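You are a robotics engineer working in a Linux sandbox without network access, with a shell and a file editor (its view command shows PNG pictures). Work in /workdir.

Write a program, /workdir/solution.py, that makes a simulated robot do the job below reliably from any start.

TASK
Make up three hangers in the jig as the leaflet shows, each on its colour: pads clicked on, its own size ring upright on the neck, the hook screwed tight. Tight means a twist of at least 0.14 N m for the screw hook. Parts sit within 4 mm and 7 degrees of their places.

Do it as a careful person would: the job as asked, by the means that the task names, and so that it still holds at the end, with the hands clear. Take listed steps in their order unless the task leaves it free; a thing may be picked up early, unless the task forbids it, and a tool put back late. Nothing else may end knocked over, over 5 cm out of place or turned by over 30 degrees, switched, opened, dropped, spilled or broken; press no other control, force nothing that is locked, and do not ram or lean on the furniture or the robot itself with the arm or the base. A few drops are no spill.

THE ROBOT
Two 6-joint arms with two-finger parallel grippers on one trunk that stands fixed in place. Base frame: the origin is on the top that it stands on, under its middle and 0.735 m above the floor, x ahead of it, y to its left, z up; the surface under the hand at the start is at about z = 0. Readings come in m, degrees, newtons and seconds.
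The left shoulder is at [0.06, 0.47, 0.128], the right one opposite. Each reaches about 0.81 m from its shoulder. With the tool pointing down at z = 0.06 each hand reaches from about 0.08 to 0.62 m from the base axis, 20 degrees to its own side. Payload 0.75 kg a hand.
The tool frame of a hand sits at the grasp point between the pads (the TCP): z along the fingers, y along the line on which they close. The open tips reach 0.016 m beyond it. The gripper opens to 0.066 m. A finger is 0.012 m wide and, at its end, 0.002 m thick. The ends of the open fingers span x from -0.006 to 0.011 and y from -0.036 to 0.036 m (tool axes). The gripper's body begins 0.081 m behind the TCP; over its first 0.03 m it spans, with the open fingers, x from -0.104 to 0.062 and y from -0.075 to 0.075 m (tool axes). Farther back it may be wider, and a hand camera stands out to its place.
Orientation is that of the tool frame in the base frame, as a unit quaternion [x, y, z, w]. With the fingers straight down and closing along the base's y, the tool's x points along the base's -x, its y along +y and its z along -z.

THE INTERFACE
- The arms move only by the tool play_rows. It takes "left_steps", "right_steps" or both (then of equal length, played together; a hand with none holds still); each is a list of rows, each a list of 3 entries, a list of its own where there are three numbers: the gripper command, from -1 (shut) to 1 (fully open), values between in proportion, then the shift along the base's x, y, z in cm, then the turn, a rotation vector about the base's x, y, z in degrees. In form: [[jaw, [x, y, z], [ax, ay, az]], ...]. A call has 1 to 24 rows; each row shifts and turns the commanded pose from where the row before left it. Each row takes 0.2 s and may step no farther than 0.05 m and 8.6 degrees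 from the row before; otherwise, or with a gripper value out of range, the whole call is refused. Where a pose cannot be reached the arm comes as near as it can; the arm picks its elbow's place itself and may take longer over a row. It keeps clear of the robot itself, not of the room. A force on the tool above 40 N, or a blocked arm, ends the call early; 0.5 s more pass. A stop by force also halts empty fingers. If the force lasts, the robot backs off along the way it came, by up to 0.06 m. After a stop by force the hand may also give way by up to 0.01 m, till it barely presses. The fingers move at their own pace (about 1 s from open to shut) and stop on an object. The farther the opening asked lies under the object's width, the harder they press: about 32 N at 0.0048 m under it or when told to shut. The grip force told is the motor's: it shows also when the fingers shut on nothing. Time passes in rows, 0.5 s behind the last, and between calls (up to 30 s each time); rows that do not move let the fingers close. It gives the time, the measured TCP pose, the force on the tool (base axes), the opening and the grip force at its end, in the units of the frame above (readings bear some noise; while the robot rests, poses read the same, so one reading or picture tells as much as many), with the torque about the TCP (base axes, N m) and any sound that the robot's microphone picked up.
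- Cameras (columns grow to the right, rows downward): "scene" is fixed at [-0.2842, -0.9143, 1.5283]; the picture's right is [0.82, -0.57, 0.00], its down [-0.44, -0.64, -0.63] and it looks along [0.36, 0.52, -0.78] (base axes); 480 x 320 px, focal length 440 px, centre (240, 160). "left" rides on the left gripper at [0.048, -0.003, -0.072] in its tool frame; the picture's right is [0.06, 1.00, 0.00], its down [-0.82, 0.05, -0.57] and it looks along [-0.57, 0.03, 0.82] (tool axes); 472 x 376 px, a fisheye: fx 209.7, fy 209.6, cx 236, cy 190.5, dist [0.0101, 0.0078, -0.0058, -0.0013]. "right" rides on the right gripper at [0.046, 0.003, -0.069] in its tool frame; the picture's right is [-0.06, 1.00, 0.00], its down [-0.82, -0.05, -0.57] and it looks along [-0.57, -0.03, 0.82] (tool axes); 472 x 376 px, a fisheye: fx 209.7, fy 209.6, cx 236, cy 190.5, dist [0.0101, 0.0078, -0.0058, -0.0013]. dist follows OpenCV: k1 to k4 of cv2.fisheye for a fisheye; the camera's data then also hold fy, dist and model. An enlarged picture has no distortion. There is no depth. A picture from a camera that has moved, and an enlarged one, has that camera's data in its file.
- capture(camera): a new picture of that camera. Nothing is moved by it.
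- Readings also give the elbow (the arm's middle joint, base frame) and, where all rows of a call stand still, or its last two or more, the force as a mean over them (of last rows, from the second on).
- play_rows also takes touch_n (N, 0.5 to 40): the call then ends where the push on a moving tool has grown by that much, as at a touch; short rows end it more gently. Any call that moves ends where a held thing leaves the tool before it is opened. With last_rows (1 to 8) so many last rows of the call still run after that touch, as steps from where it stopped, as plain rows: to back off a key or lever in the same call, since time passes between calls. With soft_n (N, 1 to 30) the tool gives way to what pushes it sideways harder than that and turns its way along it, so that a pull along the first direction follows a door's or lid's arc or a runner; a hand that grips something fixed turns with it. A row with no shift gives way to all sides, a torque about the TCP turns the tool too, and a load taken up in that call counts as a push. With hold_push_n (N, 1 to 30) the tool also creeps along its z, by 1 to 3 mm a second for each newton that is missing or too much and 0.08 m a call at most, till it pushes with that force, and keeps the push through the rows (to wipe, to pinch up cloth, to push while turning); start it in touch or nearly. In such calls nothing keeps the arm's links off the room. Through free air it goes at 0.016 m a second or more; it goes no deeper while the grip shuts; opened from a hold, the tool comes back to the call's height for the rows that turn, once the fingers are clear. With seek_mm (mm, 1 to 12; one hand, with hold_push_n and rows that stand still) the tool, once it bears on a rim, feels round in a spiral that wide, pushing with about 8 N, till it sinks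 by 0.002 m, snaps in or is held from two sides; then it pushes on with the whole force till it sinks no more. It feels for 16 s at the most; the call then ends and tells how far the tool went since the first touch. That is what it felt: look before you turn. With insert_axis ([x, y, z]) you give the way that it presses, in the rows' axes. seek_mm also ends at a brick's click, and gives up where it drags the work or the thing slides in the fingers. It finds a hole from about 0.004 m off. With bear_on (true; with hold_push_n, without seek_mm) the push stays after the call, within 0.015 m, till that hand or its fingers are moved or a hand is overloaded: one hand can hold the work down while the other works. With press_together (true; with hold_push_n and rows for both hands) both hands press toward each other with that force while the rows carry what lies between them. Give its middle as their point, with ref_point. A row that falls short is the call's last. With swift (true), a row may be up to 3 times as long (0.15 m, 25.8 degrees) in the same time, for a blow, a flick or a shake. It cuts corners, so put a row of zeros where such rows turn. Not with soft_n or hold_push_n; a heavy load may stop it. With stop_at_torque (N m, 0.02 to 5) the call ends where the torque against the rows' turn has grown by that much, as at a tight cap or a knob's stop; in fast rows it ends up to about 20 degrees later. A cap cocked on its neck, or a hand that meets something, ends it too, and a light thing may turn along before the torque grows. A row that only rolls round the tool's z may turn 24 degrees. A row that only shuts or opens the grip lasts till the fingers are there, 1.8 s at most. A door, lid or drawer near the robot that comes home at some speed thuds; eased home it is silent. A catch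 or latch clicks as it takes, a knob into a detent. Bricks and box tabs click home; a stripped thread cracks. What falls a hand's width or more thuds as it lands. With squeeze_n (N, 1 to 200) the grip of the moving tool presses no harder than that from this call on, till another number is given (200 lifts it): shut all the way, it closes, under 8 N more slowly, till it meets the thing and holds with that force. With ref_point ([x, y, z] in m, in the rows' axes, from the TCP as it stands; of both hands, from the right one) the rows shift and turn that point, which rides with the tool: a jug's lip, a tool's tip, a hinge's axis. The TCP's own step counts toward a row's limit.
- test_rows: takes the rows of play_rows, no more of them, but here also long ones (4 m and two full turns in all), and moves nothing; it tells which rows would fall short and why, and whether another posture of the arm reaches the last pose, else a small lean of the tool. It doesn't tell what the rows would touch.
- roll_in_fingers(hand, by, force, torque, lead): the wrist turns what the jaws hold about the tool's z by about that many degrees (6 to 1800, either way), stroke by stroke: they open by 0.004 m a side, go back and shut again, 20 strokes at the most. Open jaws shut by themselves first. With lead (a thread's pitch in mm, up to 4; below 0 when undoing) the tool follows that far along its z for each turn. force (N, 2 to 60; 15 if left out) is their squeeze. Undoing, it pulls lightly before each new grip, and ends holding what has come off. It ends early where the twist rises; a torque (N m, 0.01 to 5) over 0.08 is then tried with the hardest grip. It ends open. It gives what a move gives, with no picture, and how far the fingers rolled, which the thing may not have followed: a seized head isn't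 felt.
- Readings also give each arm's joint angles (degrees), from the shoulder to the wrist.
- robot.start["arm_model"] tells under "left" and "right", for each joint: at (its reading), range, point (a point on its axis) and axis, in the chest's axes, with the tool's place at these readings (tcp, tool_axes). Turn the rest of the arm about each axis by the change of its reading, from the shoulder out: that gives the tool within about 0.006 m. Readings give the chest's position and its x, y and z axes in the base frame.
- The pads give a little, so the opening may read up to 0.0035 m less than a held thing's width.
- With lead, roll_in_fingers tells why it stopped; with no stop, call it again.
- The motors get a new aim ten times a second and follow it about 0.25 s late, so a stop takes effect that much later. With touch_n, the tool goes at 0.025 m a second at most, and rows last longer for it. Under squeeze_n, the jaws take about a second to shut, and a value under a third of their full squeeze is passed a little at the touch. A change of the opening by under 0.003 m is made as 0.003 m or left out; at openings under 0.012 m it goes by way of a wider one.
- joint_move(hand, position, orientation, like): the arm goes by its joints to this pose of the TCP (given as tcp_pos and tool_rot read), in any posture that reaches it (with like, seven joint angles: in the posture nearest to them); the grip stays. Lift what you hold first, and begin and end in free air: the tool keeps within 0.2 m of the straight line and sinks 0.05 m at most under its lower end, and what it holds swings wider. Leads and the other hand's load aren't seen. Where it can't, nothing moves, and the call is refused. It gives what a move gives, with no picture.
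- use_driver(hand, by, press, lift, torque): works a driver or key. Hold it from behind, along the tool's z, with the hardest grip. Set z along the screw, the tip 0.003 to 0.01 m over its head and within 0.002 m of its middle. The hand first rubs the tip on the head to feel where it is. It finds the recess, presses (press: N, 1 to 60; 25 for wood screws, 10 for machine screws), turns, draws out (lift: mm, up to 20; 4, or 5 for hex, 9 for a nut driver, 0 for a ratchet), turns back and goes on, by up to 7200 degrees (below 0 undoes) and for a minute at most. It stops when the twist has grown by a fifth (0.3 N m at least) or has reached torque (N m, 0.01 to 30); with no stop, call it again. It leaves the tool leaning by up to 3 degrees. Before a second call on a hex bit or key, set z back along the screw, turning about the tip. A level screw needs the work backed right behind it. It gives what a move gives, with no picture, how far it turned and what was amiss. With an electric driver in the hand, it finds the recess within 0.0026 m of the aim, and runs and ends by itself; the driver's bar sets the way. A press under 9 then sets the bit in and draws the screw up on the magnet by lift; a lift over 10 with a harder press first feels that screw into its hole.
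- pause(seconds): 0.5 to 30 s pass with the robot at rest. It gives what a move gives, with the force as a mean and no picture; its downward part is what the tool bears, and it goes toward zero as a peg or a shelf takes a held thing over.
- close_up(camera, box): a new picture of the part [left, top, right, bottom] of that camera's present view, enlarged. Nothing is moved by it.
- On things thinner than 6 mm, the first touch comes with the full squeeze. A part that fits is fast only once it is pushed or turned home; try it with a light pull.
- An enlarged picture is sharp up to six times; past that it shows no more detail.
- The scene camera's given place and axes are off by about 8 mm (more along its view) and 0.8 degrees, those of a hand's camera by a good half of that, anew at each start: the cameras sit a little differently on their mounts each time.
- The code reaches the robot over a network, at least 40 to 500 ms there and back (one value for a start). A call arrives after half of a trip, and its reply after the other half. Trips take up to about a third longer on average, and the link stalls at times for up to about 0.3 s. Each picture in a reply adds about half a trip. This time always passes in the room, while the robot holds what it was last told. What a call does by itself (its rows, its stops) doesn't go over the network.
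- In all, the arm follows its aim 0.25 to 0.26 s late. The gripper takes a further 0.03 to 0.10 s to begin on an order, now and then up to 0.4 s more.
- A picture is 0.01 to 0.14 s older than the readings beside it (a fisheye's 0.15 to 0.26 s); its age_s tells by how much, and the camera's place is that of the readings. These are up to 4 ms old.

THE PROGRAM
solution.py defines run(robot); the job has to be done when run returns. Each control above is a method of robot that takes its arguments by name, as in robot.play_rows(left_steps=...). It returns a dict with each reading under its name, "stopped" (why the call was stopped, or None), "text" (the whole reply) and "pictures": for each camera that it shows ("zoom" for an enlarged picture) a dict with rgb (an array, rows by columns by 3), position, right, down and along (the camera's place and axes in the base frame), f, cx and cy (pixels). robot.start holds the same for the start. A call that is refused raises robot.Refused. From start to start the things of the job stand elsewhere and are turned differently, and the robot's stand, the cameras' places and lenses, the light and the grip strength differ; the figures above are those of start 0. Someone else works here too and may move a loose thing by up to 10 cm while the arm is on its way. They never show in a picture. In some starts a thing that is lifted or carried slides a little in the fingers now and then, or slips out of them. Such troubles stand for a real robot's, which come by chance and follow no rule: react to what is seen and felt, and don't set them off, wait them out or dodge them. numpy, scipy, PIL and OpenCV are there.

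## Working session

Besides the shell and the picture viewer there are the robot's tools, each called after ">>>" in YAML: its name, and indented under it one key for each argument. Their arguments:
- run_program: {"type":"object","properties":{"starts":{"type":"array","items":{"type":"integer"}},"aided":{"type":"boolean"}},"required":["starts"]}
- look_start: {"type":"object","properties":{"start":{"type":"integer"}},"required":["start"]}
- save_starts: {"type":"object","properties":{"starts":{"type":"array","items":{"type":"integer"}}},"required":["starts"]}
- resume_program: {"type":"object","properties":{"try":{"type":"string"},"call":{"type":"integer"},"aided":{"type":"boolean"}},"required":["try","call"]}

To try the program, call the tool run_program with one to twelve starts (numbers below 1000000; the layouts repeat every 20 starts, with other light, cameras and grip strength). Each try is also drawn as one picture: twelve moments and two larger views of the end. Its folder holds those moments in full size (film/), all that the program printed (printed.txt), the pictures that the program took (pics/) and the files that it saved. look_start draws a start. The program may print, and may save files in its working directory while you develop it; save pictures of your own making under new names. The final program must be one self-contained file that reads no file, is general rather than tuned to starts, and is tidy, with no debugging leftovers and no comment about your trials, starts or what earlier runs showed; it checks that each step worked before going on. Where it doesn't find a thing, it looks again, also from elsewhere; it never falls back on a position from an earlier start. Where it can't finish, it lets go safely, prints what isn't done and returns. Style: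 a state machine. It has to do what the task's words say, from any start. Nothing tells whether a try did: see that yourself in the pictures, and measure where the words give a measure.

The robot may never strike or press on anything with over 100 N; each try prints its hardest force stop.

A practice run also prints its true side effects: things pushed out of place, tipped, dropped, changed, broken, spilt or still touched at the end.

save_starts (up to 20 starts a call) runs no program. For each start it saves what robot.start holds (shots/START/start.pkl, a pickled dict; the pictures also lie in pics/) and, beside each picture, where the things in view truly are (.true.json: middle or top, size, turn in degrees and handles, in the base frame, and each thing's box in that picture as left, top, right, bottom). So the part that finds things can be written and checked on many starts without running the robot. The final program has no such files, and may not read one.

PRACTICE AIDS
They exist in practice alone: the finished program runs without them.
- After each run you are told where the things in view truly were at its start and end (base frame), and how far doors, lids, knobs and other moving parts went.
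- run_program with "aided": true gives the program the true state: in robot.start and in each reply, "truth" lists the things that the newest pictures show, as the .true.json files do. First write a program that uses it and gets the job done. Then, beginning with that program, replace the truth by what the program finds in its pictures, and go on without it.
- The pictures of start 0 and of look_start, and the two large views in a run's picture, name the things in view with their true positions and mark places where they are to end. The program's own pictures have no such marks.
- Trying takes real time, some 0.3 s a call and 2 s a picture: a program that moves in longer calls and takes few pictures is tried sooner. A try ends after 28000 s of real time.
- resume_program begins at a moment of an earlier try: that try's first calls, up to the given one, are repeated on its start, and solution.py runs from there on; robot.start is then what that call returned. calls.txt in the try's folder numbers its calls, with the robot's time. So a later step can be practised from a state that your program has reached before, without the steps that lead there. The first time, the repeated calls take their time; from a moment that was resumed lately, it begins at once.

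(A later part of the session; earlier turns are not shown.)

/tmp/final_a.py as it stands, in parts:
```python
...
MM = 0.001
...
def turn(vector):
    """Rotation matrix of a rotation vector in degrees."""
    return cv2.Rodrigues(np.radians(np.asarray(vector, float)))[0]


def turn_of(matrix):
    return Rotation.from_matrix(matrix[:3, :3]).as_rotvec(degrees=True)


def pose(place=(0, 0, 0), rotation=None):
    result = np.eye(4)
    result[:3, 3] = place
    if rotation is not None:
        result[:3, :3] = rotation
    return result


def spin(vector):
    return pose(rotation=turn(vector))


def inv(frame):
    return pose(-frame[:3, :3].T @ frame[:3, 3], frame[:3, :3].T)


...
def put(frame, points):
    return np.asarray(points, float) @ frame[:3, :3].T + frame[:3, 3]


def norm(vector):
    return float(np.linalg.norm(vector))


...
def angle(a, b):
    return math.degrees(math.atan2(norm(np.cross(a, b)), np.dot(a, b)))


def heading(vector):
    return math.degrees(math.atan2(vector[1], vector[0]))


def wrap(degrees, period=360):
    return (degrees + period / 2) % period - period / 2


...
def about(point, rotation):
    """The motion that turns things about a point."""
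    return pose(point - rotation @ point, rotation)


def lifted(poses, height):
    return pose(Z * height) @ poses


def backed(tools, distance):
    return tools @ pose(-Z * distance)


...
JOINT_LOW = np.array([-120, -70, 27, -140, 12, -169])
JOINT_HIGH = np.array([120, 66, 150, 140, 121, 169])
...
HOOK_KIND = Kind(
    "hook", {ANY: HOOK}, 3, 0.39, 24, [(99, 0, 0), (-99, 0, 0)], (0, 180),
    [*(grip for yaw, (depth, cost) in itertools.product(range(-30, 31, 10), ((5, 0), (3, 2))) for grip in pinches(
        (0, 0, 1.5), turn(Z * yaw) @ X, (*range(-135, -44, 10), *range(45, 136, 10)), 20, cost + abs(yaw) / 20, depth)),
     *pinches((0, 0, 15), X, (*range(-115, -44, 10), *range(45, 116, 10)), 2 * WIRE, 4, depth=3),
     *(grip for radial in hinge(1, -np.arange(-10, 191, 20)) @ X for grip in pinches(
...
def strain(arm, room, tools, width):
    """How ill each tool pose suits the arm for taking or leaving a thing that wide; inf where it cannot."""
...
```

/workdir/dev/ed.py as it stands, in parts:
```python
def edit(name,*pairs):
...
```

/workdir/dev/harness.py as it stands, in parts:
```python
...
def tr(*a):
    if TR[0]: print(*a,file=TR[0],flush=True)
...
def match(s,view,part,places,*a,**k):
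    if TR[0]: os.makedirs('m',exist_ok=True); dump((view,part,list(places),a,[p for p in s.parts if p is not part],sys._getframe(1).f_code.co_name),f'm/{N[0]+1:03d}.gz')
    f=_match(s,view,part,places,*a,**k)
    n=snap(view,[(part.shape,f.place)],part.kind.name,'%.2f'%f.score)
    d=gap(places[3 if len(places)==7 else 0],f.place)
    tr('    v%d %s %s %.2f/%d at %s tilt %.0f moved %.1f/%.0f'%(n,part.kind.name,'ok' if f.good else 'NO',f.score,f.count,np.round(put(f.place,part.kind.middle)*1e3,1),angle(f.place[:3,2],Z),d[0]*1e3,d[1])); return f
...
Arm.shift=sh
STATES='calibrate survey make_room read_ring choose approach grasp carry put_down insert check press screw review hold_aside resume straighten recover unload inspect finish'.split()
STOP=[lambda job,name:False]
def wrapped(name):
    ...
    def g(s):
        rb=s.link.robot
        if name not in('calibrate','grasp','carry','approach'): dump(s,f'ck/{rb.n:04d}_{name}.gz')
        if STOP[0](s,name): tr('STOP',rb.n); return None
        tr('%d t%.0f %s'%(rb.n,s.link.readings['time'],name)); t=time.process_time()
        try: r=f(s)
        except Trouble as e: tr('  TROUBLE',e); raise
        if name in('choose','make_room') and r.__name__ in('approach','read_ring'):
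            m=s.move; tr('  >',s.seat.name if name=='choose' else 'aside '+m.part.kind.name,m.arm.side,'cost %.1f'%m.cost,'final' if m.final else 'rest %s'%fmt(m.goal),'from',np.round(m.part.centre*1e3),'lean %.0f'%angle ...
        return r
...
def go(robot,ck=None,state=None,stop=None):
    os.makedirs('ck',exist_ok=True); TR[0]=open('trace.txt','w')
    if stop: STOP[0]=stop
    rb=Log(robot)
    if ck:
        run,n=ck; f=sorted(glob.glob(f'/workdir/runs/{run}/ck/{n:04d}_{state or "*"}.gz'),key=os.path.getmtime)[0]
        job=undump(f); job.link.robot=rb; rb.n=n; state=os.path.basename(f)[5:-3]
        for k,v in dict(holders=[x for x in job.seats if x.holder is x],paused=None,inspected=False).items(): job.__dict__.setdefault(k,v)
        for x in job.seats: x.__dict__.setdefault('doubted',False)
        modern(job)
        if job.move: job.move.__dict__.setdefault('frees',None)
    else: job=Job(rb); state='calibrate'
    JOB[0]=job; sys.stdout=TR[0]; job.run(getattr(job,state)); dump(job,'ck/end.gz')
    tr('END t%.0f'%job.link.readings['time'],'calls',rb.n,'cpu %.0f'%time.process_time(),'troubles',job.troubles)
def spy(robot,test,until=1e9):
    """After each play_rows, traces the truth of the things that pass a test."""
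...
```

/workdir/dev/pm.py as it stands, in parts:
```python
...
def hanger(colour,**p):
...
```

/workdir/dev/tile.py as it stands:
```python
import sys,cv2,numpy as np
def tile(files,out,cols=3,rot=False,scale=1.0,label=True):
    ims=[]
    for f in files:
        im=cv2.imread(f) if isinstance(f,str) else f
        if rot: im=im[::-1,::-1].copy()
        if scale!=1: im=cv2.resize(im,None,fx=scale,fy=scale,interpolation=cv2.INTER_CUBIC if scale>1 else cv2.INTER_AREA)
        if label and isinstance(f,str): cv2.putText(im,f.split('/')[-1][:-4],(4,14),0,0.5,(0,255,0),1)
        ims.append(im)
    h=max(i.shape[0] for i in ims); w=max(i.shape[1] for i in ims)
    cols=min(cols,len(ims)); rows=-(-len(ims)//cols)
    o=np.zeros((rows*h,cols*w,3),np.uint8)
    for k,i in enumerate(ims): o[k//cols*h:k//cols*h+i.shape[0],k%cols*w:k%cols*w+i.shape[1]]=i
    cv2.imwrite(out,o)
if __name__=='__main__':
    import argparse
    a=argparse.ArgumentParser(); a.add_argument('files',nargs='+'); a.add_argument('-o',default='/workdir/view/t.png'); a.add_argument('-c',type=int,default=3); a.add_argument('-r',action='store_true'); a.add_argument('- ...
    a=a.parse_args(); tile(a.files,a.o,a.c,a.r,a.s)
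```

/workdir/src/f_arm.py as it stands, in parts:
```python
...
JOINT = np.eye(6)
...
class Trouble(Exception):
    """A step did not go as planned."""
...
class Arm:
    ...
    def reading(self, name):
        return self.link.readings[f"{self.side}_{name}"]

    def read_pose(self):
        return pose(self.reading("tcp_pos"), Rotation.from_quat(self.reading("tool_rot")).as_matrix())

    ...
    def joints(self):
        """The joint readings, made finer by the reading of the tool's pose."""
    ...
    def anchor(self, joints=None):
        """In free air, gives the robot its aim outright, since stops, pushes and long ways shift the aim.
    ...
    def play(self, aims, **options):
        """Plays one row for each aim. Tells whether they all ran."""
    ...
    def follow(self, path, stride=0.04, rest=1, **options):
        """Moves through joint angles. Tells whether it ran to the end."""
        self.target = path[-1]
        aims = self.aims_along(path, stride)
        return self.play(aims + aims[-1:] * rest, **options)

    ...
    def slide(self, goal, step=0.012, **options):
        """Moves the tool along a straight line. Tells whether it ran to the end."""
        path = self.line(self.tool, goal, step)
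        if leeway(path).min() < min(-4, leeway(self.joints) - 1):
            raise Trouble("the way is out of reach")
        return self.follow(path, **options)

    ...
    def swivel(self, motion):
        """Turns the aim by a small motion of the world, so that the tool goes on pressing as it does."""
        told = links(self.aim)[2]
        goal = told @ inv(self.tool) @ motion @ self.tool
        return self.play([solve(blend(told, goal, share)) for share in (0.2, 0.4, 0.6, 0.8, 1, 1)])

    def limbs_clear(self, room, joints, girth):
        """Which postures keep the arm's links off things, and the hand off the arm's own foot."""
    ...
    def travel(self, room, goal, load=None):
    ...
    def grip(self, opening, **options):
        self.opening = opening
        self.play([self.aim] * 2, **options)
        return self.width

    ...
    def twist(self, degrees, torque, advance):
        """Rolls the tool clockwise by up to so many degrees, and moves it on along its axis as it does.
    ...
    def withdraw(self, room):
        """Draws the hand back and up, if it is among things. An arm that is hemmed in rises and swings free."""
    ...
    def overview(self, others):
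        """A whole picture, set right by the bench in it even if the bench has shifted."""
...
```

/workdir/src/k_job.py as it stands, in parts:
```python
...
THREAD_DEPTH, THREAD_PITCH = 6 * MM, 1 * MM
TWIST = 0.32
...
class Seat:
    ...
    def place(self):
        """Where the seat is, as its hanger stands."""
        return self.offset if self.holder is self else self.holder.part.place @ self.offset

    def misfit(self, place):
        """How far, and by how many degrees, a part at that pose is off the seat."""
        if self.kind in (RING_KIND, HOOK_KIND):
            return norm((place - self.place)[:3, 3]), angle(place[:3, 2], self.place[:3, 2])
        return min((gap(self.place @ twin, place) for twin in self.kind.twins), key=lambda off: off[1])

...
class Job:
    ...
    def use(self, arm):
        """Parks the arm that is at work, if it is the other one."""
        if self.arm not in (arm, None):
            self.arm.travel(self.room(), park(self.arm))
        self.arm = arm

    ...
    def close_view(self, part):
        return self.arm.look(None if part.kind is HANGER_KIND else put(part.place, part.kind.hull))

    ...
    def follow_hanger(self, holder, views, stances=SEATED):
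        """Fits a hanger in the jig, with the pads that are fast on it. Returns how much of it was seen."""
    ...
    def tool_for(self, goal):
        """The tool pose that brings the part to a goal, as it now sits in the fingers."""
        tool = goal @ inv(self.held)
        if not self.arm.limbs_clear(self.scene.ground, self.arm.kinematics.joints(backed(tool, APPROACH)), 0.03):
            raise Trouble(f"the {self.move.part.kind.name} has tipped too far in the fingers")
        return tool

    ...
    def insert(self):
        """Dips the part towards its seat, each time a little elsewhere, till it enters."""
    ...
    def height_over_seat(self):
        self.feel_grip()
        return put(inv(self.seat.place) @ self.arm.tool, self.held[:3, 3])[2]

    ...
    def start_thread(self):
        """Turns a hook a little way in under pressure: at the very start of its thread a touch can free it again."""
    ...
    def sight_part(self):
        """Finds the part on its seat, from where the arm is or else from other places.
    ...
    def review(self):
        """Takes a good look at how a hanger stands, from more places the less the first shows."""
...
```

```bash
cd /workdir; grep -n "JOINT_LOW\|JOINT_HIGH\|^CELL" src/*.py | head; grep -n -A6 "^def leeway" src/e_kinematics.py; sed -n 160,209p src/e_kinematics.py; cat dev/ed.py; grep -h "twist" runs/054_start9[0-3]/trace.txt | grep True | head -20
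```

```text
src/e_kinematics.py:10:JOINT_LOW = np.array([-120, -70, 27, -140, 12, -169])
src/e_kinematics.py:11:JOINT_HIGH = np.array([120, 66, 150, 140, 121, 169])
src/e_kinematics.py:58:    return np.minimum(joints - JOINT_LOW, JOINT_HIGH - joints).min(-1)
src/f_arm.py:268:            left = (JOINT_HIGH[5] + 4 if slowly else end) - self.joints[5]
src/i_find.py:8:CELL = 1.25 * MM
src/j_plan.py:144:        first = np.argmin(np.where(joints[:, 5] < JOINT_LOW[5], np.inf, joints[:, 5]))
src/j_plan.py:145:        stroke = np.linspace(joints[first], joints[first] * (1 - JOINT[5]) + JOINT[5] * JOINT_HIGH[5], 12)
src/k_job.py:605:            seat.fast = arm.twist(min(188, JOINT_HIGH[5] - before), TWIST, 8 * MM)
56:def leeway(joints):
57-    """How many degrees the joints keep from the ends of their working range."""
58-    return np.minimum(joints - JOINT_LOW, JOINT_HIGH - joints).min(-1)
59-
60-
61-def pointing(yaw=0.0, lean=0.0):
62-    """The tool pointing down, then leant towards where its camera looks, which is along yaw."""
    CORNER = np.array([-0.5, -0.76])
    SIZE = (500, 760)

    def __init__(self, items, ground=None):
        self.heights = np.zeros(self.SIZE, np.float32) if ground is None else ground.heights.copy()
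        self.widened = {}
        for shape, place in items:
            for lump in shape.lumps:
                self.stamp(lump, place)

    def cells(self, points):
        cells = np.rint((points[..., :2] - self.CORNER) / self.CELL).astype(int)
        return cells[..., 0].clip(0, self.SIZE[0] - 1), cells[..., 1].clip(0, self.SIZE[1] - 1)

    def stamp(self, lump, place):
        window = tuple(slice(max(c.min() - 1, 0), c.max() + 2) for c in self.cells(put(place, lump.points)))
        x, y = (self.CORNER[n] + np.arange(self.SIZE[n])[window[n]] * self.CELL for n in (0, 1))
        normals = lump.planes[:, :3] @ place[:3, :3].T
        room = normals @ place[:3, 3] - lump.planes[:, 3] + np.hypot(normals[:, 0], normals[:, 1]) * self.CELL / 2
        rise = np.where(np.abs(normals[:, 2]) < 1e-6, 1e-6, normals[:, 2])
        levels = (room - x[:, None, None] * normals[:, 0] - y[:, None] * normals[:, 1]) / rise
        top = np.minimum(levels[..., rise > 0].min(-1), put(place, lump.points)[:, 2].max())
        solid = top >= levels[..., rise < 0].max(-1)
        self.heights[window] = np.maximum(self.heights[window], np.where(solid, top, 0))

    def level(self, points, radius=0.0):
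        """The greatest height within a radius of each point."""
        cells = round(radius / self.CELL)
        if cells not in self.widened:
            form = cv2.MORPH_ELLIPSE if 1 < cells < 8 else cv2.MORPH_RECT
            self.widened[cells] = cv2.dilate(self.heights, cv2.getStructuringElement(form, (2 * cells + 1,) * 2))
        return self.widened[cells][self.cells(points)]

    def trimmed(self):
        """The same room with all its edges set back a little."""
        room = Room([])
        room.heights = cv2.erode(self.heights, np.ones((5, 5)))
        return room

    def headroom(self, tools, points, radius):
        """How far points that ride on each pose stay above things."""
        spots = points @ np.swapaxes(tools[..., :3, :3], -1, -2) + tools[..., None, :3, 3]
        return (spots[..., 2] - self.level(spots, radius)).min(-1)

    def admits(self, tools, opening, margin, under=None):
        """Whether the hand is clear at each pose: by margin to the sides, by under below the fingers."""
        finger = FINGER_POINTS + Y * opening / 2
        under = margin if under is None else under
        return ((self.headroom(tools, np.vstack([finger, finger * [1, -1, 1]]), margin) > under)
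                & (self.headroom(tools, BODY_POINTS, margin + 7 * MM) > margin + 2 * MM))
def edit(name,*pairs):
    p='/workdir/src/'+name+'.py'; s=open(p).read()
    for pair in pairs:
        if len(pair)==2:
            a,b=pair; assert s.count(a)==1,(name,s.count(a),a[:70]); s=s.replace(a,b)
        else:
            a,z,b=pair; assert s.count(a)==1,(name,s.count(a),a[:70]); i=s.index(a); j=s.index(z,i+1); s=s[:i]+b+s[j:]
    open(p,'w').write(s)
    twist -104>65 True 0.0065
    twist -114>43 True 0.0023
    twist -121>40 True 0.0038
    twist -99>64 True 0.0072
    twist -107>49 True 0.0043
    twist -117>43 True 0.0027
    twist -102>64 True 0.0066
    twist -112>47 True 0.0031
    twist -118>44 True 0.0051
    twist -99>68 True 0.0072
    twist -112>60 True 0.0077
    twist -118>41 True 0.0044
```

```bash
cd /workdir; cp -r src old/src_final_b; cd dev; python3 - <<'E'
from ed import edit
edit('f_arm',
('    def twist(self, degrees, torque, advance):','    def withdraw(self','''    def twist(self, sense, torque):
        """Rolls the tool about half a turn clockwise (sense 1) or back (-1), and moves it on a little as it does.

        Tells whether it met that torque.
        """
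        def bearing():
            return -sense * np.dot(self.reading("wrist_torque"), self.read_pose()[:3, 2])

        end, slowly = min(sense * self.joints[5] + 188, JOINT_HIGH[5]), False
        for _ in range(40):
            left = (JOINT_HIGH[5] + 4 if slowly else end) - sense * self.joints[5]
            if left < 4 or bearing() >= torque:
                break
            if slowly:
                self.play([self.aim + JOINT[5] * sense * 4])
            else:
                goal = self.kinematics.joints(backed(self.tool, -8 * MM * left / 180))
                goal[5] = self.joints[5] + sense * left
                # The torque is watched about the first row's axis, so that row has to be a roll.
                self.follow([self.joints + (goal - self.joints) / 8, goal], rest=0, stop_at_torque=0.15)
                slowly = "torque" in (self.link.readings["stopped"] or "")
        met = bearing() >= torque
        if slowly:
            self.play([self.aim - JOINT[5] * sense * 6])
        return met

'''))
edit('j_plan',
('def crown(arm, room, hook):','def crown(arm, room, hook, sense):'),
('''        first = np.argmin(np.where(joints[:, 5] < JOINT_LOW[5], np.inf, joints[:, 5]))
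        stroke = np.linspace(joints[first], joints[first] * (1 - JOINT[5]) + JOINT[5] * JOINT_HIGH[5], 12)
''','''        first = np.argmin(np.where(sense * joints[:, 5] < JOINT_LOW[5], np.inf, sense * joints[:, 5]))
        stroke = np.linspace(joints[first], joints[first] * (1 - JOINT[5]) + JOINT[5] * sense * JOINT_HIGH[5], 12)
'''))
edit('k_job',
('TWIST = 0.32\n','TIGHTENING, LOOSENING = 0.32, 0.5\n'),
('        self.setbacks = self.presses = 0\n','        self.setbacks = self.presses = self.restarts = 0\n'),
('''    def nearest(self, place):''','''    def yaw(self, place):
        return heading((inv(self.place) @ place)[:3, 0])

    def at(self, height, yaw):
        """A pose on the seat's axis."""
        return self.place @ pose(Z * height, turn(Z * yaw))

    def nearest(self, place):'''),
('''        yaw = heading((inv(seat.place) @ self.move.goal)[:3, 0])
        return self.tool_for(seat.place @ spin(Z * yaw))
''','''        return self.tool_for(seat.at(0, seat.yaw(self.move.goal)))
'''),
('''        yaw = heading((inv(seat.place) @ part.place)[:3, 0])
        part.place = seat.place @ pose(Z * THREAD_DEPTH * (part.kind is HOOK_KIND), turn(Z * yaw))
''','''        part.place = seat.at(THREAD_DEPTH * (part.kind is HOOK_KIND), seat.yaw(part.place))
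'''),
('''            goals = np.array([lifted(seat.place, THREAD_DEPTH) @ spin(Z * yaw) for yaw in yaws])
''','''            goals = np.array([seat.at(THREAD_DEPTH, yaw) for yaw in yaws])
'''),
('''            return self.survey
        goals = seat.place[None]
''','''            return self.survey
        parts = [part for part in parts if seat.misfit(part.place)[0] < 0.02] or parts
        goals = seat.place[None]
'''),
('    def start_thread(self):','    def sight_part(self):','''    def start_thread(self):
        """Turns a hook a little way in under pressure: at the very start of its thread a touch can free it again.

        Where the fingertips may be resting on the ring, the hook is left to drop in as it is.
        """
        part, arm = self.move.part, self.arm
        room, seated = self.scene.room(part), lifted(arm.tool, THREAD_DEPTH - self.height_over_seat())
        for degrees in (13, 8):
            motion = about(put(arm.tool, self.held[:3, 3]), turn(Z * -degrees))
            if np.isfinite(strain(arm, room, motion @ seated, self.move.width)):
                arm.swivel(motion)
                part.place = arm.tool @ self.held
                return

'''),
('    def screw(self):','    def review(self):','''    def over_hook(self, room, sense):
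        tool = crown(self.arm, room, self.seat.part, sense)[1]
        if tool is None:
            raise Trouble("the hook is out of reach")
        return tool

    def turn_hook(self, room, sense):
        """Turns the hook by its loop about half a turn in (sense 1) or out (-1). Tells whether the twist has risen."""
        seat, hook, arm = self.seat, self.seat.part, self.arm
        tool = self.over_hook(room, sense)
        arm.follow([arm.kinematics.joints(lifted(tool, 0.025))])
        arm.slide(tool, 0.006)
        arm.grip(0.005)
        before = arm.joints[5]
        risen = arm.twist(sense, TIGHTENING if sense > 0 else LOOSENING)
        yaw, turned = seat.yaw(hook.place), arm.joints[5] - before
        turned -= wrap(seat.yaw(arm.tool) + sense * PLAY - (yaw - turned), 180)
        hook.place = seat.at(max(seat.height(hook.place) - THREAD_PITCH * turned / 360, 0), yaw - turned)
        arm.grip(0.025)
        arm.slide(lifted(arm.tool, 0.025))
        arm.anchor()
        return risen

    def screw(self):
        """Turns a hook in till the twist has risen."""
        seat, hook = self.seat, self.seat.part
        hook.place = seat.at(max(seat.height(hook.place), 0), seat.yaw(hook.place))
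        room = self.scene.room(hook)
        self.use(min(self.arms, key=lambda arm: crown(arm, room, hook, 1)[0] + 8 * (arm is not self.arm)))
        self.arm.opening = 0.025
        self.arm.travel(self.room(), self.arm.kinematics.joints(lifted(self.over_hook(room, 1), 0.03)))
        self.follow_hanger(seat.holder, [self.overview()])
        if not any(self.turn_hook(room, 1) for _ in range(16)):
            raise Trouble("the hook does not get tight")
        seat.fast = seat.holder.doubted = True
        return self.sight_hook

    def sight_hook(self):
        """Sees from above whether a tight hook is in line with its hanger."""
        seat, hook = self.seat, self.seat.part
        self.overview()
        self.scene.match(self.close_view(hook), hook, [hook.place @ spin(Z * yaw) for yaw in (0, -8, 8)],
                         2 * MM, (1, 1, 8), 5 * MM)
        in_line = abs(wrap(seat.yaw(hook.place), 180)) < 5.5
        return self.choose if in_line or seat.restarts > 2 else self.unscrew

    def unscrew(self):
        """Turns a hook right out, to be put in afresh: it gets tight facing the way in which its thread caught."""
        seat, hook = self.seat, self.seat.part
        seat.fast, seat.restarts = False, seat.restarts + 1
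        hook.place, room = seat.at(0, seat.yaw(hook.place)), self.scene.room(hook)
        while seat.height(hook.place) < THREAD_DEPTH + THREAD_PITCH / 4:
            if self.turn_hook(room, -1):
                break
        if seat.height(hook.place) < THREAD_DEPTH - THREAD_PITCH / 8:
            return self.screw
        hook.place, seat.part = seat.at(THREAD_DEPTH, seat.yaw(hook.place)), None
        return self.choose

'''),
('''    def at(self, height, yaw):''','''    def height(self, place):
        return (inv(self.place) @ place)[2, 3]

    def at(self, height, yaw):'''),
('''        return put(inv(self.seat.place) @ self.arm.tool, self.held[:3, 3])[2]
''','''        return self.seat.height(self.arm.tool @ self.held)
'''),
('''        yaw, turned = seat.yaw(hook.place), arm.joints[5] - before
        turned -= wrap(seat.yaw(arm.tool) + sense * PLAY - (yaw - turned), 180)
''','''        yaw, turned = seat.yaw(hook.place), arm.joints[5] - before
        across = heading(inv(seat.place)[:3, :3] @ arm.tool[:3, 1]) + 90 + 5 * sense
        turned -= wrap(across - (yaw - turned), 180)
'''),
)
E
cd /workdir; python3 - <<'E'
s=open('dev/harness.py').read()
s=s.replace("press screw review","press screw sight_hook unscrew review")
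s=s.replace("for x in job.seats: x.__dict__.setdefault('doubted',False)","for x in job.seats: x.__dict__.setdefault('doubted',False); x.__dict__.setdefault('restarts',0)")
s=s.replace("""        try: r=f(s)
""","""        if name=='sight_hook': y0=wrap(s.seat.yaw(s.seat.part.place),180)
        try: r=f(s)
""").replace("""        if name in('choose','make_room') and""","""        if name=='sight_hook': tr('  YAW',s.seat.name,'felt %.1f seen %.1f'%(y0,wrap(s.seat.yaw(s.seat.part.place),180)),'hanger %.1f'%heading(s.seat.place[:3,0]))
        if name in('choose','make_room') and""")
s=s.replace("STATES=","""_sw=Arm.swivel
def sw(s,m):
    tr('    swivel %.0f'%norm(turn_of(m))); return _sw(s,m)
Arm.swivel=sw
STATES=""")
open('dev/harness.py','w').write(s)
E
cd src; python3 -c "import k_job"; cd ..; for r in 048_start75 048_start84 054_start98 048_start78 054_start88; do echo $r $(ls runs/$r/ck | grep screw); done
```

```text
048_start75 0571_screw.gz 0695_screw.gz 0837_screw.gz
048_start84 0635_screw.gz 0766_screw.gz 0903_screw.gz
054_start98 0622_screw.gz 0756_screw.gz 0902_screw.gz
048_start78 0642_screw.gz 0772_screw.gz
054_start88 0790_screw.gz 0918_screw.gz 1111_screw.gz
```

```bash
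cd /workdir/dev; python3 - <<'E'
from ed import edit
edit('k_job',
('''        while seat.height(hook.place) < THREAD_DEPTH + THREAD_PITCH / 4:
            if self.turn_hook(room, -1):
                break
''','''        for _ in range(16):
            if self.turn_hook(room, -1) or seat.height(hook.place) > THREAD_DEPTH + THREAD_PITCH / 4:
                break
'''))
E
cat > /workdir/dev/from.sh <<'E'
#!/bin/bash
# from.sh RUN_START CALL STATE : stub that goes on from a checkpoint to the end
cat > /workdir/solution.py <<F
import sys; sys.path.insert(0,'/workdir/dev')
from harness import *
def run(robot): go(robot,ck=('$1',$2),state='$3',stop=lambda job,name:job.troubles>=10 or job.link.robot.n>2400)
F
E
bash /workdir/dev/from.sh 054_start98 622 screw
```

```text
(no output)
```

>>> resume_program:
  try: "054_start98"
  call: 622

```text
start 98: the program ran to its end; ended at 3637 s after 1575 calls; force stops 0; side effects: none; picture: runs/087_start98/film.png
truly, at the start (base frame, m): yellow hanger middle [0.384, 0.415, 0.051], turned 171.0 degrees; yellow size ring middle [0.377, -0.334, 0.019], turned 104.0 degrees; red hanger middle [0.37, 0.329, 0.055], turned 0.0 degrees; red size ring middle [0.378, -0.236, 0.019], turned -94.0 degrees; blue hanger middle [0.35, 0.206, 0.055], turned 168.0 degrees; blue size ring middle [0.192, -0.226, 0.012], turned -26.0 degrees; screw hook middle [0.545, -0.298, 0.012], turned -45.0 degrees; shoulder pad middle [0.209, -0.013, 0.022], turned 130.0 degrees; shoulder pad middle [0.262, -0.445, 0.017], turned 157.0 degrees; screw hook middle [0.508, -0.438, 0.01], turned 122.0 degrees; shoulder pad middle [0.306, -0.367, 0.022], turned 46.0 degrees; shoulder pad middle [0.211, -0.287, 0.022], turned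 -16.0 degrees; screw hook middle [0.405, -0.432, 0.013], turned -35.0 degrees; shoulder pad middle [0.263, -0.221, 0.022], turned 111.0 degrees; shoulder pad middle [0.199, -0.375, 0.02], turned 23.0 degrees; hanger jig middle [0.37, -0.01, 0.027], turned -90.0 degrees
truly, at the end (base frame, m): yellow hanger middle [0.291, -0.009, 0.075], turned 90.0 degrees; yellow size ring middle [0.291, -0.009, 0.111], turned -67.0 degrees; red hanger middle [0.372, -0.01, 0.075], turned 90.0 degrees; red size ring middle [0.371, -0.01, 0.111], turned 21.0 degrees; blue hanger middle [0.451, -0.011, 0.075], turned 90.0 degrees; blue size ring middle [0.45, -0.011, 0.111], turned 180.0 degrees; screw hook middle [0.372, -0.01, 0.15], turned -86.0 degrees; shoulder pad middle [0.451, 0.103, 0.059], turned 90.0 degrees; shoulder pad middle [0.29, -0.123, 0.059], turned -91.0 degrees; screw hook middle [0.451, -0.011, 0.15], turned -89.0 degrees; shoulder pad middle [0.451, -0.125, 0.059], turned -91.0 degrees; shoulder pad middle [0.292, 0.105, 0.059], turned -90.0 degrees; screw hook middle [0.291, -0.009, 0.15], turned 89.0 degrees; shoulder pad middle [0.372, 0.104, 0.059], turned -90.0 degrees; shoulder pad middle [0.371, -0.124, 0.059], turned -90.0 degrees; yellow rain smock middle [0.401, -0.685, 0.034], its own corners (two of the hem, then the upper outer ends) [[0.368, -0.694, 0.006], [0.352, -0.71, 0.007], [0.397, -0.795, 0.005], [0.321, -0.594, 0.005]], the middle of its top edge [0.539, -0.72, 0.005], 25% lying open
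```

```bash
cd /workdir; grep -v "twist\|stopped in\|bearings\|choose" runs/087_start98/trace.txt | cut -c1-130 | head -120
```

```text
622 t747 screw
    v1 follow 0.69 [80.6 -0.6 31. ] lean 0.2
713 t967 sight_hook
    v2 hook NO 0.36/187 at [ 82.1   0.1 143.3] tilt 2 moved 2.1/6
  YAW hook of the blue hanger felt -8.6 seen -8.6 hanger -89.9
715 t967 unscrew
806 t1200 review
    v3 follow 0.93 [80.7 -1.1 31. ] lean 0.1
  > hook of the blue hanger right cost 4.0 final from [ 81.  -1. 149.] lean 45 cpu 0
811 t1206 approach
    v4 hook ok 0.56/275 at [ 79.9  -1.3 149.1] tilt 1 moved 1.5/1
820 t1221 grasp
    v5 hook NO 0.08/218 at [ 79.2  -1.9 182.6] tilt 5 moved 1.8/4
    v6 hook ok 0.45/206 at [ 79.4  -1.2 176.4] tilt 1 moved 6.8/6
826 t1228 carry
829 t1231 insert
    v7 hook ok 0.42/207 at [ 79.8  -0.8 177.8] tilt 0 moved 0.5/1
    v8 hook ok 0.45/209 at [ 80.   -0.8 177.7] tilt 1 moved 1.0/3
    v9 follow 0.94 [80.5 -1.1 31.1] lean 0.1
    peck [ 4.4  0.  15.2] [2.1, 3.7, 13.0] 0.0238
    v10 hook ok 0.44/210 at [ 79.9  -1.9 175.8] tilt 1 moved 0.2/1
    v11 hook ok 0.48/207 at [ 80.   -1.9 175.8] tilt 1 moved 0.2/2
    v12 follow 0.94 [80.2 -1.4 31. ] lean 0.2
    peck [ 4.3  0.5 15.6] [0.1, 0.9, 10.4] 0.0238
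    v13 hook ok 0.52/205 at [ 79.6  -3.2 175. ] tilt 0 moved 0.1/1
    v14 hook ok 0.50/204 at [ 79.6  -3.2 174.9] tilt 1 moved 0.2/1
    v15 follow 0.95 [80.3 -1.5 31. ] lean 0.2
    peck [ 1.7 -1.   9.6] [0.7, 0.5, 5.6] 0.0238
    v16 hook NO 0.08/191 at [ 82.2  -3.  152.6] tilt 5 moved 2.6/4
    v17 hook ok 0.41/195 at [ 76.1  -3.5 157.9] tilt 9 moved 5.8/9
    peck [-0.2 -1.9 14.9] [0.7, 0.5, 5.6] 0.0238
    v18 hook ok 0.49/196 at [ 73.2  -2.1 182.5] tilt 8 moved 0.1/1
    v19 hook ok 0.61/194 at [ 73.2  -2.1 182.4] tilt 9 moved 0.3/2
    v20 follow 0.95 [80.1 -0.9 31. ] lean 0.2
    peck [ 5.3  2.8 18.2] [3.6, 6.9, 12.5] 0.024
    v21 hook NO 0.10/203 at [ 76.5  -0.7 170. ] tilt 3 moved 3.1/3
    v22 hook ok 0.47/208 at [ 80.7   0.1 167.4] tilt 4 moved 3.4/6
    v23 follow 0.79 [80. -1. 31.] lean 0.2
    peck [ 2.4  1.5 14.9] [1.9, 4.4, 12.2] 0.024
    v24 hook ok 0.47/223 at [ 79.7   0.4 173.8] tilt 5 moved 0.9/5
    v25 hook ok 0.47/224 at [ 79.7   0.1 173.9] tilt 5 moved 1.0/8
    v26 follow 0.87 [80. -1. 31.] lean 0.2
    peck [ 3.3  1.1 16. ] [2.0, 4.5, 12.5] 0.024
    v27 hook NO 0.38/221 at [ 78.7  -1.8 166.7] tilt 3 moved 2.2/3
    v28 hook ok 0.41/222 at [ 78.5  -1.9 166.7] tilt 2 moved 1.9/4
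    v29 follow 0.78 [80.1 -0.7 31. ] lean 0.3
    peck [ 3.1  1.7 15.9] [1.4, 4.3, 13.1] 0.024
    v30 hook ok 0.42/227 at [ 78.5  -0.4 176. ] tilt 3 moved 0.8/4
    v31 hook ok 0.42/228 at [ 78.5  -0.4 176. ] tilt 3 moved 0.8/5
    v32 follow 0.93 [80.2 -0.4 31. ] lean 0.3
    peck [ 4.1 -1.3 12.6] [0.3, 0.5, 8.8] 0.0242
    v33 hook NO 0.08/226 at [ 77.1  -0.8 174.6] tilt 4 moved 1.4/4
    v34 hook ok 0.49/208 at [ 73.4  -0.6 175.7] tilt 11 moved 1.1/13
    v35 follow 0.92 [80.  -0.3 31. ] lean 0.2
    peck [ 6.3  0.1 15.5] [3.8, 4.6, 14.2] 0.0242
    v36 hook ok 0.48/213 at [ 80.3  -0.6 174.8] tilt 5 moved 0.4/5
    v37 hook ok 0.47/212 at [ 80.4  -0.5 174.8] tilt 4 moved 0.5/6
    v38 follow 0.86 [79.9 -1.  31. ] lean 0.1
    peck [-0.6  1.  15.5] [3.9, 5.6, 9.4] 0.0242
    v39 hook ok 0.45/218 at [ 78.3  -2.  176.3] tilt 0 moved 0.4/1
    v40 hook ok 0.45/217 at [ 78.3  -2.  176.3] tilt 0 moved 0.3/1
    v41 follow 0.92 [80.2 -0.7 31. ] lean 0.2
    peck [ 6.  -1.  14.6] [2.9, 6.3, 13.2] 0.0242
    v42 hook ok 0.42/216 at [ 78.9  -0.3 171.3] tilt 1 moved 0.6/1
    v43 hook ok 0.44/215 at [ 78.9  -0.2 171.3] tilt 1 moved 0.6/2
    v44 follow 0.85 [79.9 -0.7 31. ] lean 0.2
    peck [ 4.5  2.6 15.1] [1.7, 4.3, 13.1] 0.0242
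    v45 hook ok 0.49/216 at [ 79.7   0.4 175.5] tilt 4 moved 0.5/4
    v46 hook ok 0.50/218 at [ 79.6   0.4 175.5] tilt 4 moved 0.5/4
    v47 follow 0.90 [80.3 -0.3 31. ] lean 0.1
    peck [ 1.7  0.5 15.5] [2.7, 5.3, 13.1] 0.0242
    v48 hook ok 0.42/219 at [ 78.   -0.6 171. ] tilt 1 moved 0.2/0
    v49 hook ok 0.46/220 at [ 78.2  -0.6 171. ] tilt 0 moved 0.3/0
    v50 follow 0.89 [80.  -0.6 31. ] lean 0.2
    peck [ 6.8 -0.2 15. ] [3.4, 5.9, 13.1] 0.0242
    v51 hook ok 0.43/220 at [ 78.6  -2.  178.9] tilt 1 moved 0.4/1
    v52 hook ok 0.44/219 at [ 79.5  -2.1 179.2] tilt 1 moved 0.7/4
    v53 follow 0.93 [80.  -0.7 31. ] lean 0.2
    peck [ 2.2  2.1 15.5] [2.4, 5.3, 12.6] 0.0242
    v54 hook ok 0.42/220 at [ 77.3   0.1 175.6] tilt 0 moved 0.3/1
    v55 hook ok 0.47/221 at [ 78.6  -0.1 175.8] tilt 1 moved 2.1/3
    v56 follow 0.95 [80.  -1.1 31. ] lean 0.3
    peck [ 4.8 -1.7 14.9] [1.3, 2.5, 11.3] 0.0242
    v57 hook ok 0.44/219 at [ 79.   -1.1 173. ] tilt 1 moved 0.6/1
    v58 hook ok 0.48/220 at [ 78.9  -1.2 173. ] tilt 1 moved 0.5/1
    v59 follow 0.94 [79.8 -0.3 31. ] lean 0.3
    peck [ 6.   2.7 15.8] [2.3, 5.7, 13.4] 0.0242
    v60 hook ok 0.45/220 at [ 78.7   0.6 176.3] tilt 1 moved 0.6/1
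    v61 hook ok 0.44/219 at [ 78.7   0.6 176.3] tilt 1 moved 0.5/1
    v62 follow 0.95 [80.2  0.  31. ] lean 0.3
    peck [ 1.5  0.2 15.5] [1.1, 1.7, 11.5] 0.0242
    v63 hook ok 0.46/219 at [ 78.2   0.6 169.1] tilt 1 moved 0.2/0
    v64 hook ok 0.46/219 at [ 78.3   0.5 169.1] tilt 1 moved 0.2/1
    v65 follow 0.87 [80.1 -0.5 31. ] lean 0.2
    peck [ 6.9 -1.7 14.7] [1.8, 3.3, 10.5] 0.0242
    v66 hook ok 0.46/222 at [ 78.5  -1.1 177.5] tilt 1 moved 0.4/1
    v67 hook ok 0.46/224 at [ 79.   -1.2 177.8] tilt 1 moved 0.5/3
    v68 follow 0.95 [80.2  0.5 31. ] lean 0.2
    peck [ 3.5  3.4 15.3] [1.1, 3.5, 13.5] 0.0242
    v69 hook ok 0.44/224 at [ 78.1   1.5 177.2] tilt 2 moved 0.5/2
    v70 hook ok 0.45/228 at [ 77.9   1.2 177.8] tilt 4 moved 0.8/6
    v71 follow 0.92 [79.7 -1.4 31. ] lean 0.3
    peck [ 0.9  0.4 15.2] [2.2, 5.0, 12.6] 0.0242
    v72 hook ok 0.41/229 at [ 76.8  -0.6 170.8] tilt 1 moved 0.6/3
    v73 hook ok 0.41/229 at [ 76.7  -0.7 170.8] tilt 2 moved 0.8/4
    v74 follow 0.88 [80.  -0.3 31. ] lean 0.3
    peck [ 6.4  1.  16.3] [1.7, 3.6, 13.1] 0.0242
    v75 hook ok 0.48/223 at [ 79.3  -0.8 174.9] tilt 3 moved 3.1/3
    v76 hook ok 0.50/225 at [ 79.2  -0.8 174.9] tilt 3 moved 2.9/3
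    v77 follow 0.95 [80.  -0.3 31. ] lean 0.3
    peck [ 2.1  1.6 15.6] [2.1, 4.7, 12.9] 0.0242
    v78 hook ok 0.45/230 at [ 77.1  -0.6 177.5] tilt 3 moved 2.6/4
    v79 hook ok 0.45/231 at [ 76.9  -0.6 177.6] tilt 4 moved 3.1/5
    v80 follow 0.93 [80.3  0.4 31. ] lean 0.3
    peck [ 4.9 -1.8 15. ] [3.3, 6.1, 12.5] 0.0242
  TROUBLE the hook does not enter
insert: the hook does not enter
974 t1374 recover
974 t1374 unload
974 t1374 carry
```

```bash
cd /workdir; grep -v "twist\|stopped in\|bearings\|choose" runs/087_start98/trace.txt | cut -c1-130 | tail -n +121 | grep -v "follow" | head -90; cat dev/vs.sh; ls -l --time-style=full-iso runs/087_start98/ck | awk '{print $7,$9}' | sed -n '1p;2p;4p;$p'
```

```text
977 t1378 put_down
    v81 hook ok 0.49/230 at [ 78.7  -2.7 177.1] tilt 2 moved 1.1/2
    v82 hook ok 0.48/230 at [ 78.6  -2.8 177.1] tilt 2 moved 1.3/4
982 t1383 review
  > hook of the blue hanger right cost 5.3 final from [ 80.  -1. 149.] lean 44 cpu 0
987 t1389 approach
    v84 hook NO 0.24/53 at [422.4 274.4  19.1] tilt 65 moved 475.6/66
    v85 hook NO 0.30/60 at [430.5 338.2  20.9] tilt 59 moved 495.8/58
992 t1394 survey
    v87 hook NO 0.31/182 at [ 66.1 -11.9 157.1] tilt 19 moved 16.1/179
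    v88 hook ok 0.69/281 at [33.6 -0.2 38.4] tilt 96 moved 2.9/5
1005 t1407 make_room
  > hook of the blue hanger right cost 12.1 rest [  28.1 -229.5   23.9] [ -32  120 -102] from [ 131. -431.   10.] lean 19 cpu 2
1005 t1407 approach
    v89 hook ok 0.65/306 at [ 132.  -430.2   10. ] tilt 90 moved 1.4/0
1010 t1417 grasp
    v90 hook ok 0.83/219 at [ 134.3 -430.3   47.9] tilt 89 moved 0.6/1
1016 t1424 carry
1019 t1429 put_down
    v91 hook ok 0.87/213 at [  41.5 -249.3   49.1] tilt 99 moved 0.0/0
  > hook of the blue hanger right cost 6.3 final from [  40. -250.   20.] lean 57 cpu 0
1024 t1435 approach
    v92 hook ok 0.64/303 at [  40.1 -250.3   18.2] tilt 97 moved 3.0/3
1031 t1445 grasp
    v93 hook ok 0.59/251 at [  42.7 -250.1   51.8] tilt 96 moved 0.7/2
1037 t1452 carry
1040 t1458 insert
    v94 hook ok 0.54/250 at [ 76.    0.3 178.8] tilt 0 moved 0.1/0
    v95 hook ok 0.52/251 at [ 76.    0.3 178.8] tilt 0 moved 0.1/0
    peck [ 1.5 -1.   6. ] [1.1, 1.1, 5.7] 0.0183
    v97 hook ok 0.50/253 at [ 81.4  -0.6 149.2] tilt 1 moved 0.6/1
    v98 hook ok 0.48/253 at [ 81.4  -0.7 149.2] tilt 1 moved 0.6/1
    peck [ 1.9 -0.7  6. ] [1.1, 1.1, 5.7] 0.0183
1047 t1465 check
    v100 hook ok 0.63/302 at [ 78.4  -0.7 149.1] tilt 1 moved 0.5/0
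1049 t1465 screw
1140 t1682 sight_hook
    v102 hook NO 0.21/94 at [ 81.   -0.6 143.4] tilt 1 moved 0.7/5
  YAW hook of the blue hanger felt -12.8 seen -12.8 hanger -89.8
1142 t1682 unscrew
1236 t1924 review
  > hook of the blue hanger left cost 5.7 final from [ 81.  -0. 149.] lean 45 cpu 0
1241 t1932 approach
    v104 hook ok 0.50/281 at [ 82.9  -2.  147.7] tilt 11 moved 2.2/11
    v105 hook ok 0.58/280 at [ 86.8  -2.6 149. ] tilt 14 moved 15.1/15
1251 t1949 grasp
    v106 hook ok 0.75/190 at [ 86.4  -4.  181.5] tilt 14 moved 0.7/1
1257 t1957 carry
1260 t1960 insert
    v107 hook ok 0.61/194 at [ 78.8   1.2 176. ] tilt 2 moved 0.9/1
    peck [1.6 0.9 6.5] [0.5, 0.6, 6.1] 0.0183
    v109 hook ok 0.63/178 at [ 83.8  -0.1 149.6] tilt 2 moved 0.8/2
    peck [2.3 0.5 6.4] [0.5, 0.6, 6.1] 0.0183
    swivel 13
1268 t1969 check
    v111 hook ok 0.82/269 at [ 80.5   0.2 149.3] tilt 1 moved 0.9/2
1270 t1969 screw
1360 t2188 sight_hook
    v113 hook ok 0.48/213 at [ 80.7   0.3 144.3] tilt 1 moved 1.5/1
  YAW hook of the blue hanger felt 1.0 seen 0.5 hanger -89.9
1362 t2188 review
1367 t2196 check
    v116 hook ok 0.58/270 at [ 79.8  -1.3 143.3] tilt 0 moved 2.1/1
  > hook of the red hanger right cost 14.0 rest [  51.9 -270.5   23.9] [  32 -120 -102] from [ 180. -283.   11.] lean 4 cpu 3
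1369 t2196 approach
    v117 hook ok 0.71/271 at [ 180.6 -282.5   11.2] tilt 87 moved 0.9/1
1378 t2213 grasp
    v118 hook ok 0.91/213 at [ 179.  -283.7   47.9] tilt 87 moved 2.0/2
1384 t2220 carry
1388 t2230 put_down
    v119 hook ok 0.87/213 at [  39.8 -249.5   49.4] tilt 99 moved 0.5/1
  > hook of the red hanger right cost 4.5 final from [  40. -250.   20.] lean 44 cpu 0
1393 t2235 approach
    v120 hook ok 0.62/289 at [  41.4 -250.1   18.1] tilt 97 moved 3.2/3
1399 t2244 grasp
    v121 hook ok 0.79/254 at [  42.2 -248.2   53.4] tilt 96 moved 0.9/2
1405 t2251 carry
1409 t2261 insert
    v122 hook ok 0.56/249 at [  0.4   1.2 179.6] tilt 3 moved 0.6/3
    v123 hook ok 0.46/250 at [  0.3   1.3 179.7] tilt 3 moved 0.4/3
    peck [ 1.4  1.1 12.3] [-0.8, -0.4, 9.1] 0.0183
    v125 hook ok 0.51/248 at [ -2.2  -0.4 175.3] tilt 0 moved 0.2/1
    v126 hook ok 0.44/248 at [ -2.1  -0.4 175.3] tilt 0 moved 0.3/1
    peck [0.4 0.1 5.9] [-0.9, 0.4, 4.9] 0.0183
    v128 hook ok 0.43/249 at [  0.1  -0.5 149.2] tilt 1 moved 0.3/1
    v129 hook ok 0.47/249 at [ -1.1  -0.6 149.2] tilt 2 moved 2.2/2
    peck [0.6 0.  6. ] [-0.9, 0.4, 4.9] 0.0183
    swivel 13
1423 t2276 check
    v131 hook ok 0.54/277 at [ -0.4  -0.4 148.7] tilt 1 moved 0.6/1
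#!/bin/bash
# vs.sh RUN_START cols scale n n n...
d=$(ls -d /workdir/runs/$1); c=$2; s=$3; shift 3; f=""
for n in "$@"; do f="$f $(ls $d/v/$(printf %03d $n)_*)"; done
python3 /workdir/dev/tile.py $f -c $c -s $s
 
20:05:49.953445125 0622_screw.gz
20:10:47.585456004 0715_unscrew.gz
21:04:53.313574632 end.gz
```

```bash
cd /workdir; grep "YAW\|swivel\|END\|TROUBLE" runs/087_start98/trace.txt | tail -8; grep -B1 YAW runs/087_start98/trace.txt | grep " v"; bash dev/vs.sh 087_start98 4 0.6 2 4 6 8 102 113 104 105
```

```text
  YAW hook of the blue hanger felt 1.0 seen 0.5 hanger -89.9
    swivel 13
  YAW hook of the red hanger felt -9.7 seen -9.7 hanger 89.9
    swivel 13
  YAW hook of the red hanger felt -6.8 seen 3.3 hanger 90.0
  TROUBLE the hook does not hang as it was taken
  YAW hook of the yellow hanger felt -17.5 seen -0.5 hanger -90.0
END t3637 calls 2197 cpu 109 troubles 2
    v2 hook NO 0.36/187 at [ 82.1   0.1 143.3] tilt 2 moved 2.1/6
    v102 hook NO 0.21/94 at [ 81.   -0.6 143.4] tilt 1 moved 0.7/5
    v113 hook ok 0.48/213 at [ 80.7   0.3 144.3] tilt 1 moved 1.5/1
    v133 hook NO 0.31/179 at [  3.3  -0.8 143. ] tilt 1 moved 3.4/3
    v144 hook ok 0.45/230 at [  0.8   0.1 146.2] tilt 1 moved 3.2/10
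    v200 hook ok 0.54/273 at [-80.2   1.1 144.3] tilt 1 moved 2.0/17
```

View /workdir/view/t.png

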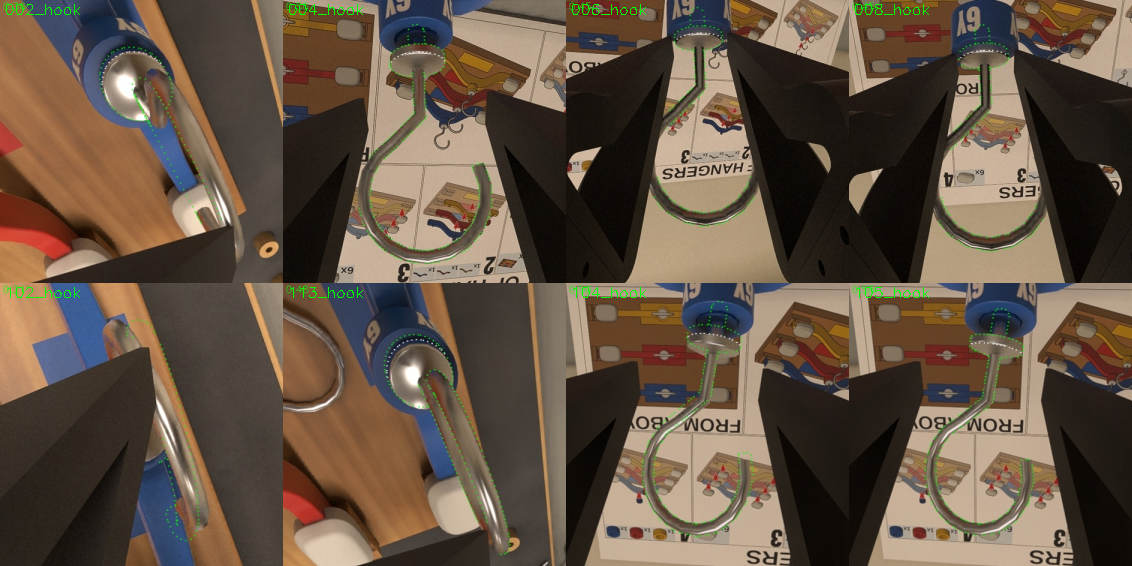

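```bash
cd /workdir; cp -r src old/src_redo; cp old/src_final_b/f_arm.py old/src_final_b/j_plan.py src/; cd dev; python3 - <<'E'
from ed import edit
edit('f_arm',
('    def swivel(self, motion):','    def limbs_clear(',''),
('    def twist(self, degrees, torque, advance):','''    def roll_back(self, degrees):
        """Rolls the tool anticlockwise, unless that takes force."""
        self.follow(self.joints - np.outer(np.linspace(0, degrees, 9)[1:], JOINT[5]), rest=2, stop_at_torque=0.12)

    def twist(self, degrees, torque, advance):'''))
edit('j_plan',
('def crown(arm, room, hook, sense):'.replace(', sense',''),'def crown(arm, room, hook, back=0):'),
('joints[:, 5] < JOINT_LOW[5], np.inf','joints[:, 5] - back < JOINT_LOW[5], np.inf'),
('''        stroke = np.linspace(joints[first], joints[first] * (1 - JOINT[5]) + JOINT[5] * JOINT_HIGH[5], 12)
''','''        stroke = joints[first] + np.outer(np.linspace(-back, JOINT_HIGH[5] - joints[first, 5], 12), JOINT[5])
'''))
edit('k_job',
('TIGHTENING, LOOSENING = 0.32, 0.5\n','TWIST = 0.32\nRUN_UP = [30]\n'),
('self.presses = self.restarts = 0','self.presses = 0'),
('''        elif part.kind is HOOK_KIND:
            self.start_thread()
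''',''),
('    def start_thread(self):','    def sight_part(self):',''),
('    def over_hook(self, room, sense):','    def review(self):','''    def over_hook(self, room, run_up):
        tool = crown(self.arm, room, self.seat.part, run_up)[1]
        if tool is None:
            raise Trouble("the hook is out of reach")
        return tool

    def turn_hook(self, room, run_up):
        """Turns the hook in by its loop, about half a turn. Tells whether the twist has risen."""
        seat, hook, arm = self.seat, self.seat.part, self.arm

        def slot():
            return heading(inv(seat.place)[:3, :3] @ arm.tool[:3, 1]) + 90

        tool = self.over_hook(room, run_up)
        arm.follow([arm.kinematics.joints(lifted(tool, 0.025))])
        arm.slide(tool, 0.006)
        arm.grip(0.005)
        before = arm.joints[5]
        if run_up:
            arm.roll_back(run_up - wrap(slot(), 180))
            print('run-up', run_up, 'slot %.1f' % wrap(slot(), 180), 'lean %.0f' % angle(arm.tool[:3, 2], -Z))
        risen = arm.twist(min(188, JOINT_HIGH[5] - arm.joints[5]), TWIST, 8 * MM)
        yaw, turned = seat.yaw(hook.place), arm.joints[5] - before
        turned -= wrap(slot() + 5 - (yaw - turned), 180)
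        hook.place = seat.at(max(seat.height(hook.place) - THREAD_PITCH * turned / 360, 0), yaw - turned)
        arm.grip(0.025)
        arm.slide(lifted(arm.tool, 0.025))
        arm.anchor()
        return risen

    def screw(self):
        """Turns a hook in till the twist has risen."""
        seat, hook = self.seat, self.seat.part
        hook.place = seat.at(max(seat.height(hook.place), 0), seat.yaw(hook.place))
        room, run_up = self.scene.room(hook), RUN_UP[0]
        self.use(min(self.arms, key=lambda arm: crown(arm, room, hook, run_up)[0] + 8 * (arm is not self.arm)))
        self.arm.opening = 0.025
        self.arm.travel(self.room(), self.arm.kinematics.joints(lifted(self.over_hook(room, run_up), 0.03)))
        self.follow_hanger(seat.holder, [self.overview()])
        if not any(self.turn_hook(room, run_up * (stroke == 0)) for stroke in range(16)):
            raise Trouble("the hook does not get tight")
        seat.fast = seat.holder.doubted = True
        return self.choose

'''))
E
cd /workdir; python3 - <<'E'
s=open('dev/harness.py').read()
s=s.replace("press screw sight_hook unscrew review","press screw review")
s=s.replace("""_sw=Arm.swivel
def sw(s,m):
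    tr('    swivel %.0f'%norm(turn_of(m))); return _sw(s,m)
Arm.swivel=sw
""","")
open('dev/harness.py','w').write(s)
E
cat > dev/runup.sh <<'E'
#!/bin/bash
# runup.sh RUN_START CALL X DEGREES : stub that screws one hook from a screw checkpoint
cat > /workdir/solution.py <<F
import sys; sys.path.insert(0,'/workdir/dev')
from harness import *
def run(robot):
    RUN_UP[0]=$4
    spy(robot,lambda x:x['name'].endswith((' hook',)) and abs(x['centre'][0]-$3)<0.02 and x['centre'][2]>0.06 and abs(x['centre'][1])<.2,$2+${5:-16})
    go(robot,ck=('$1',$2),state='screw',stop=lambda job,name:name not in ('screw',))
F
E
bash dev/runup.sh 054_start98 622 0.45 35; cd src; python3 -c "import k_job"
```

```text
(no output)
```

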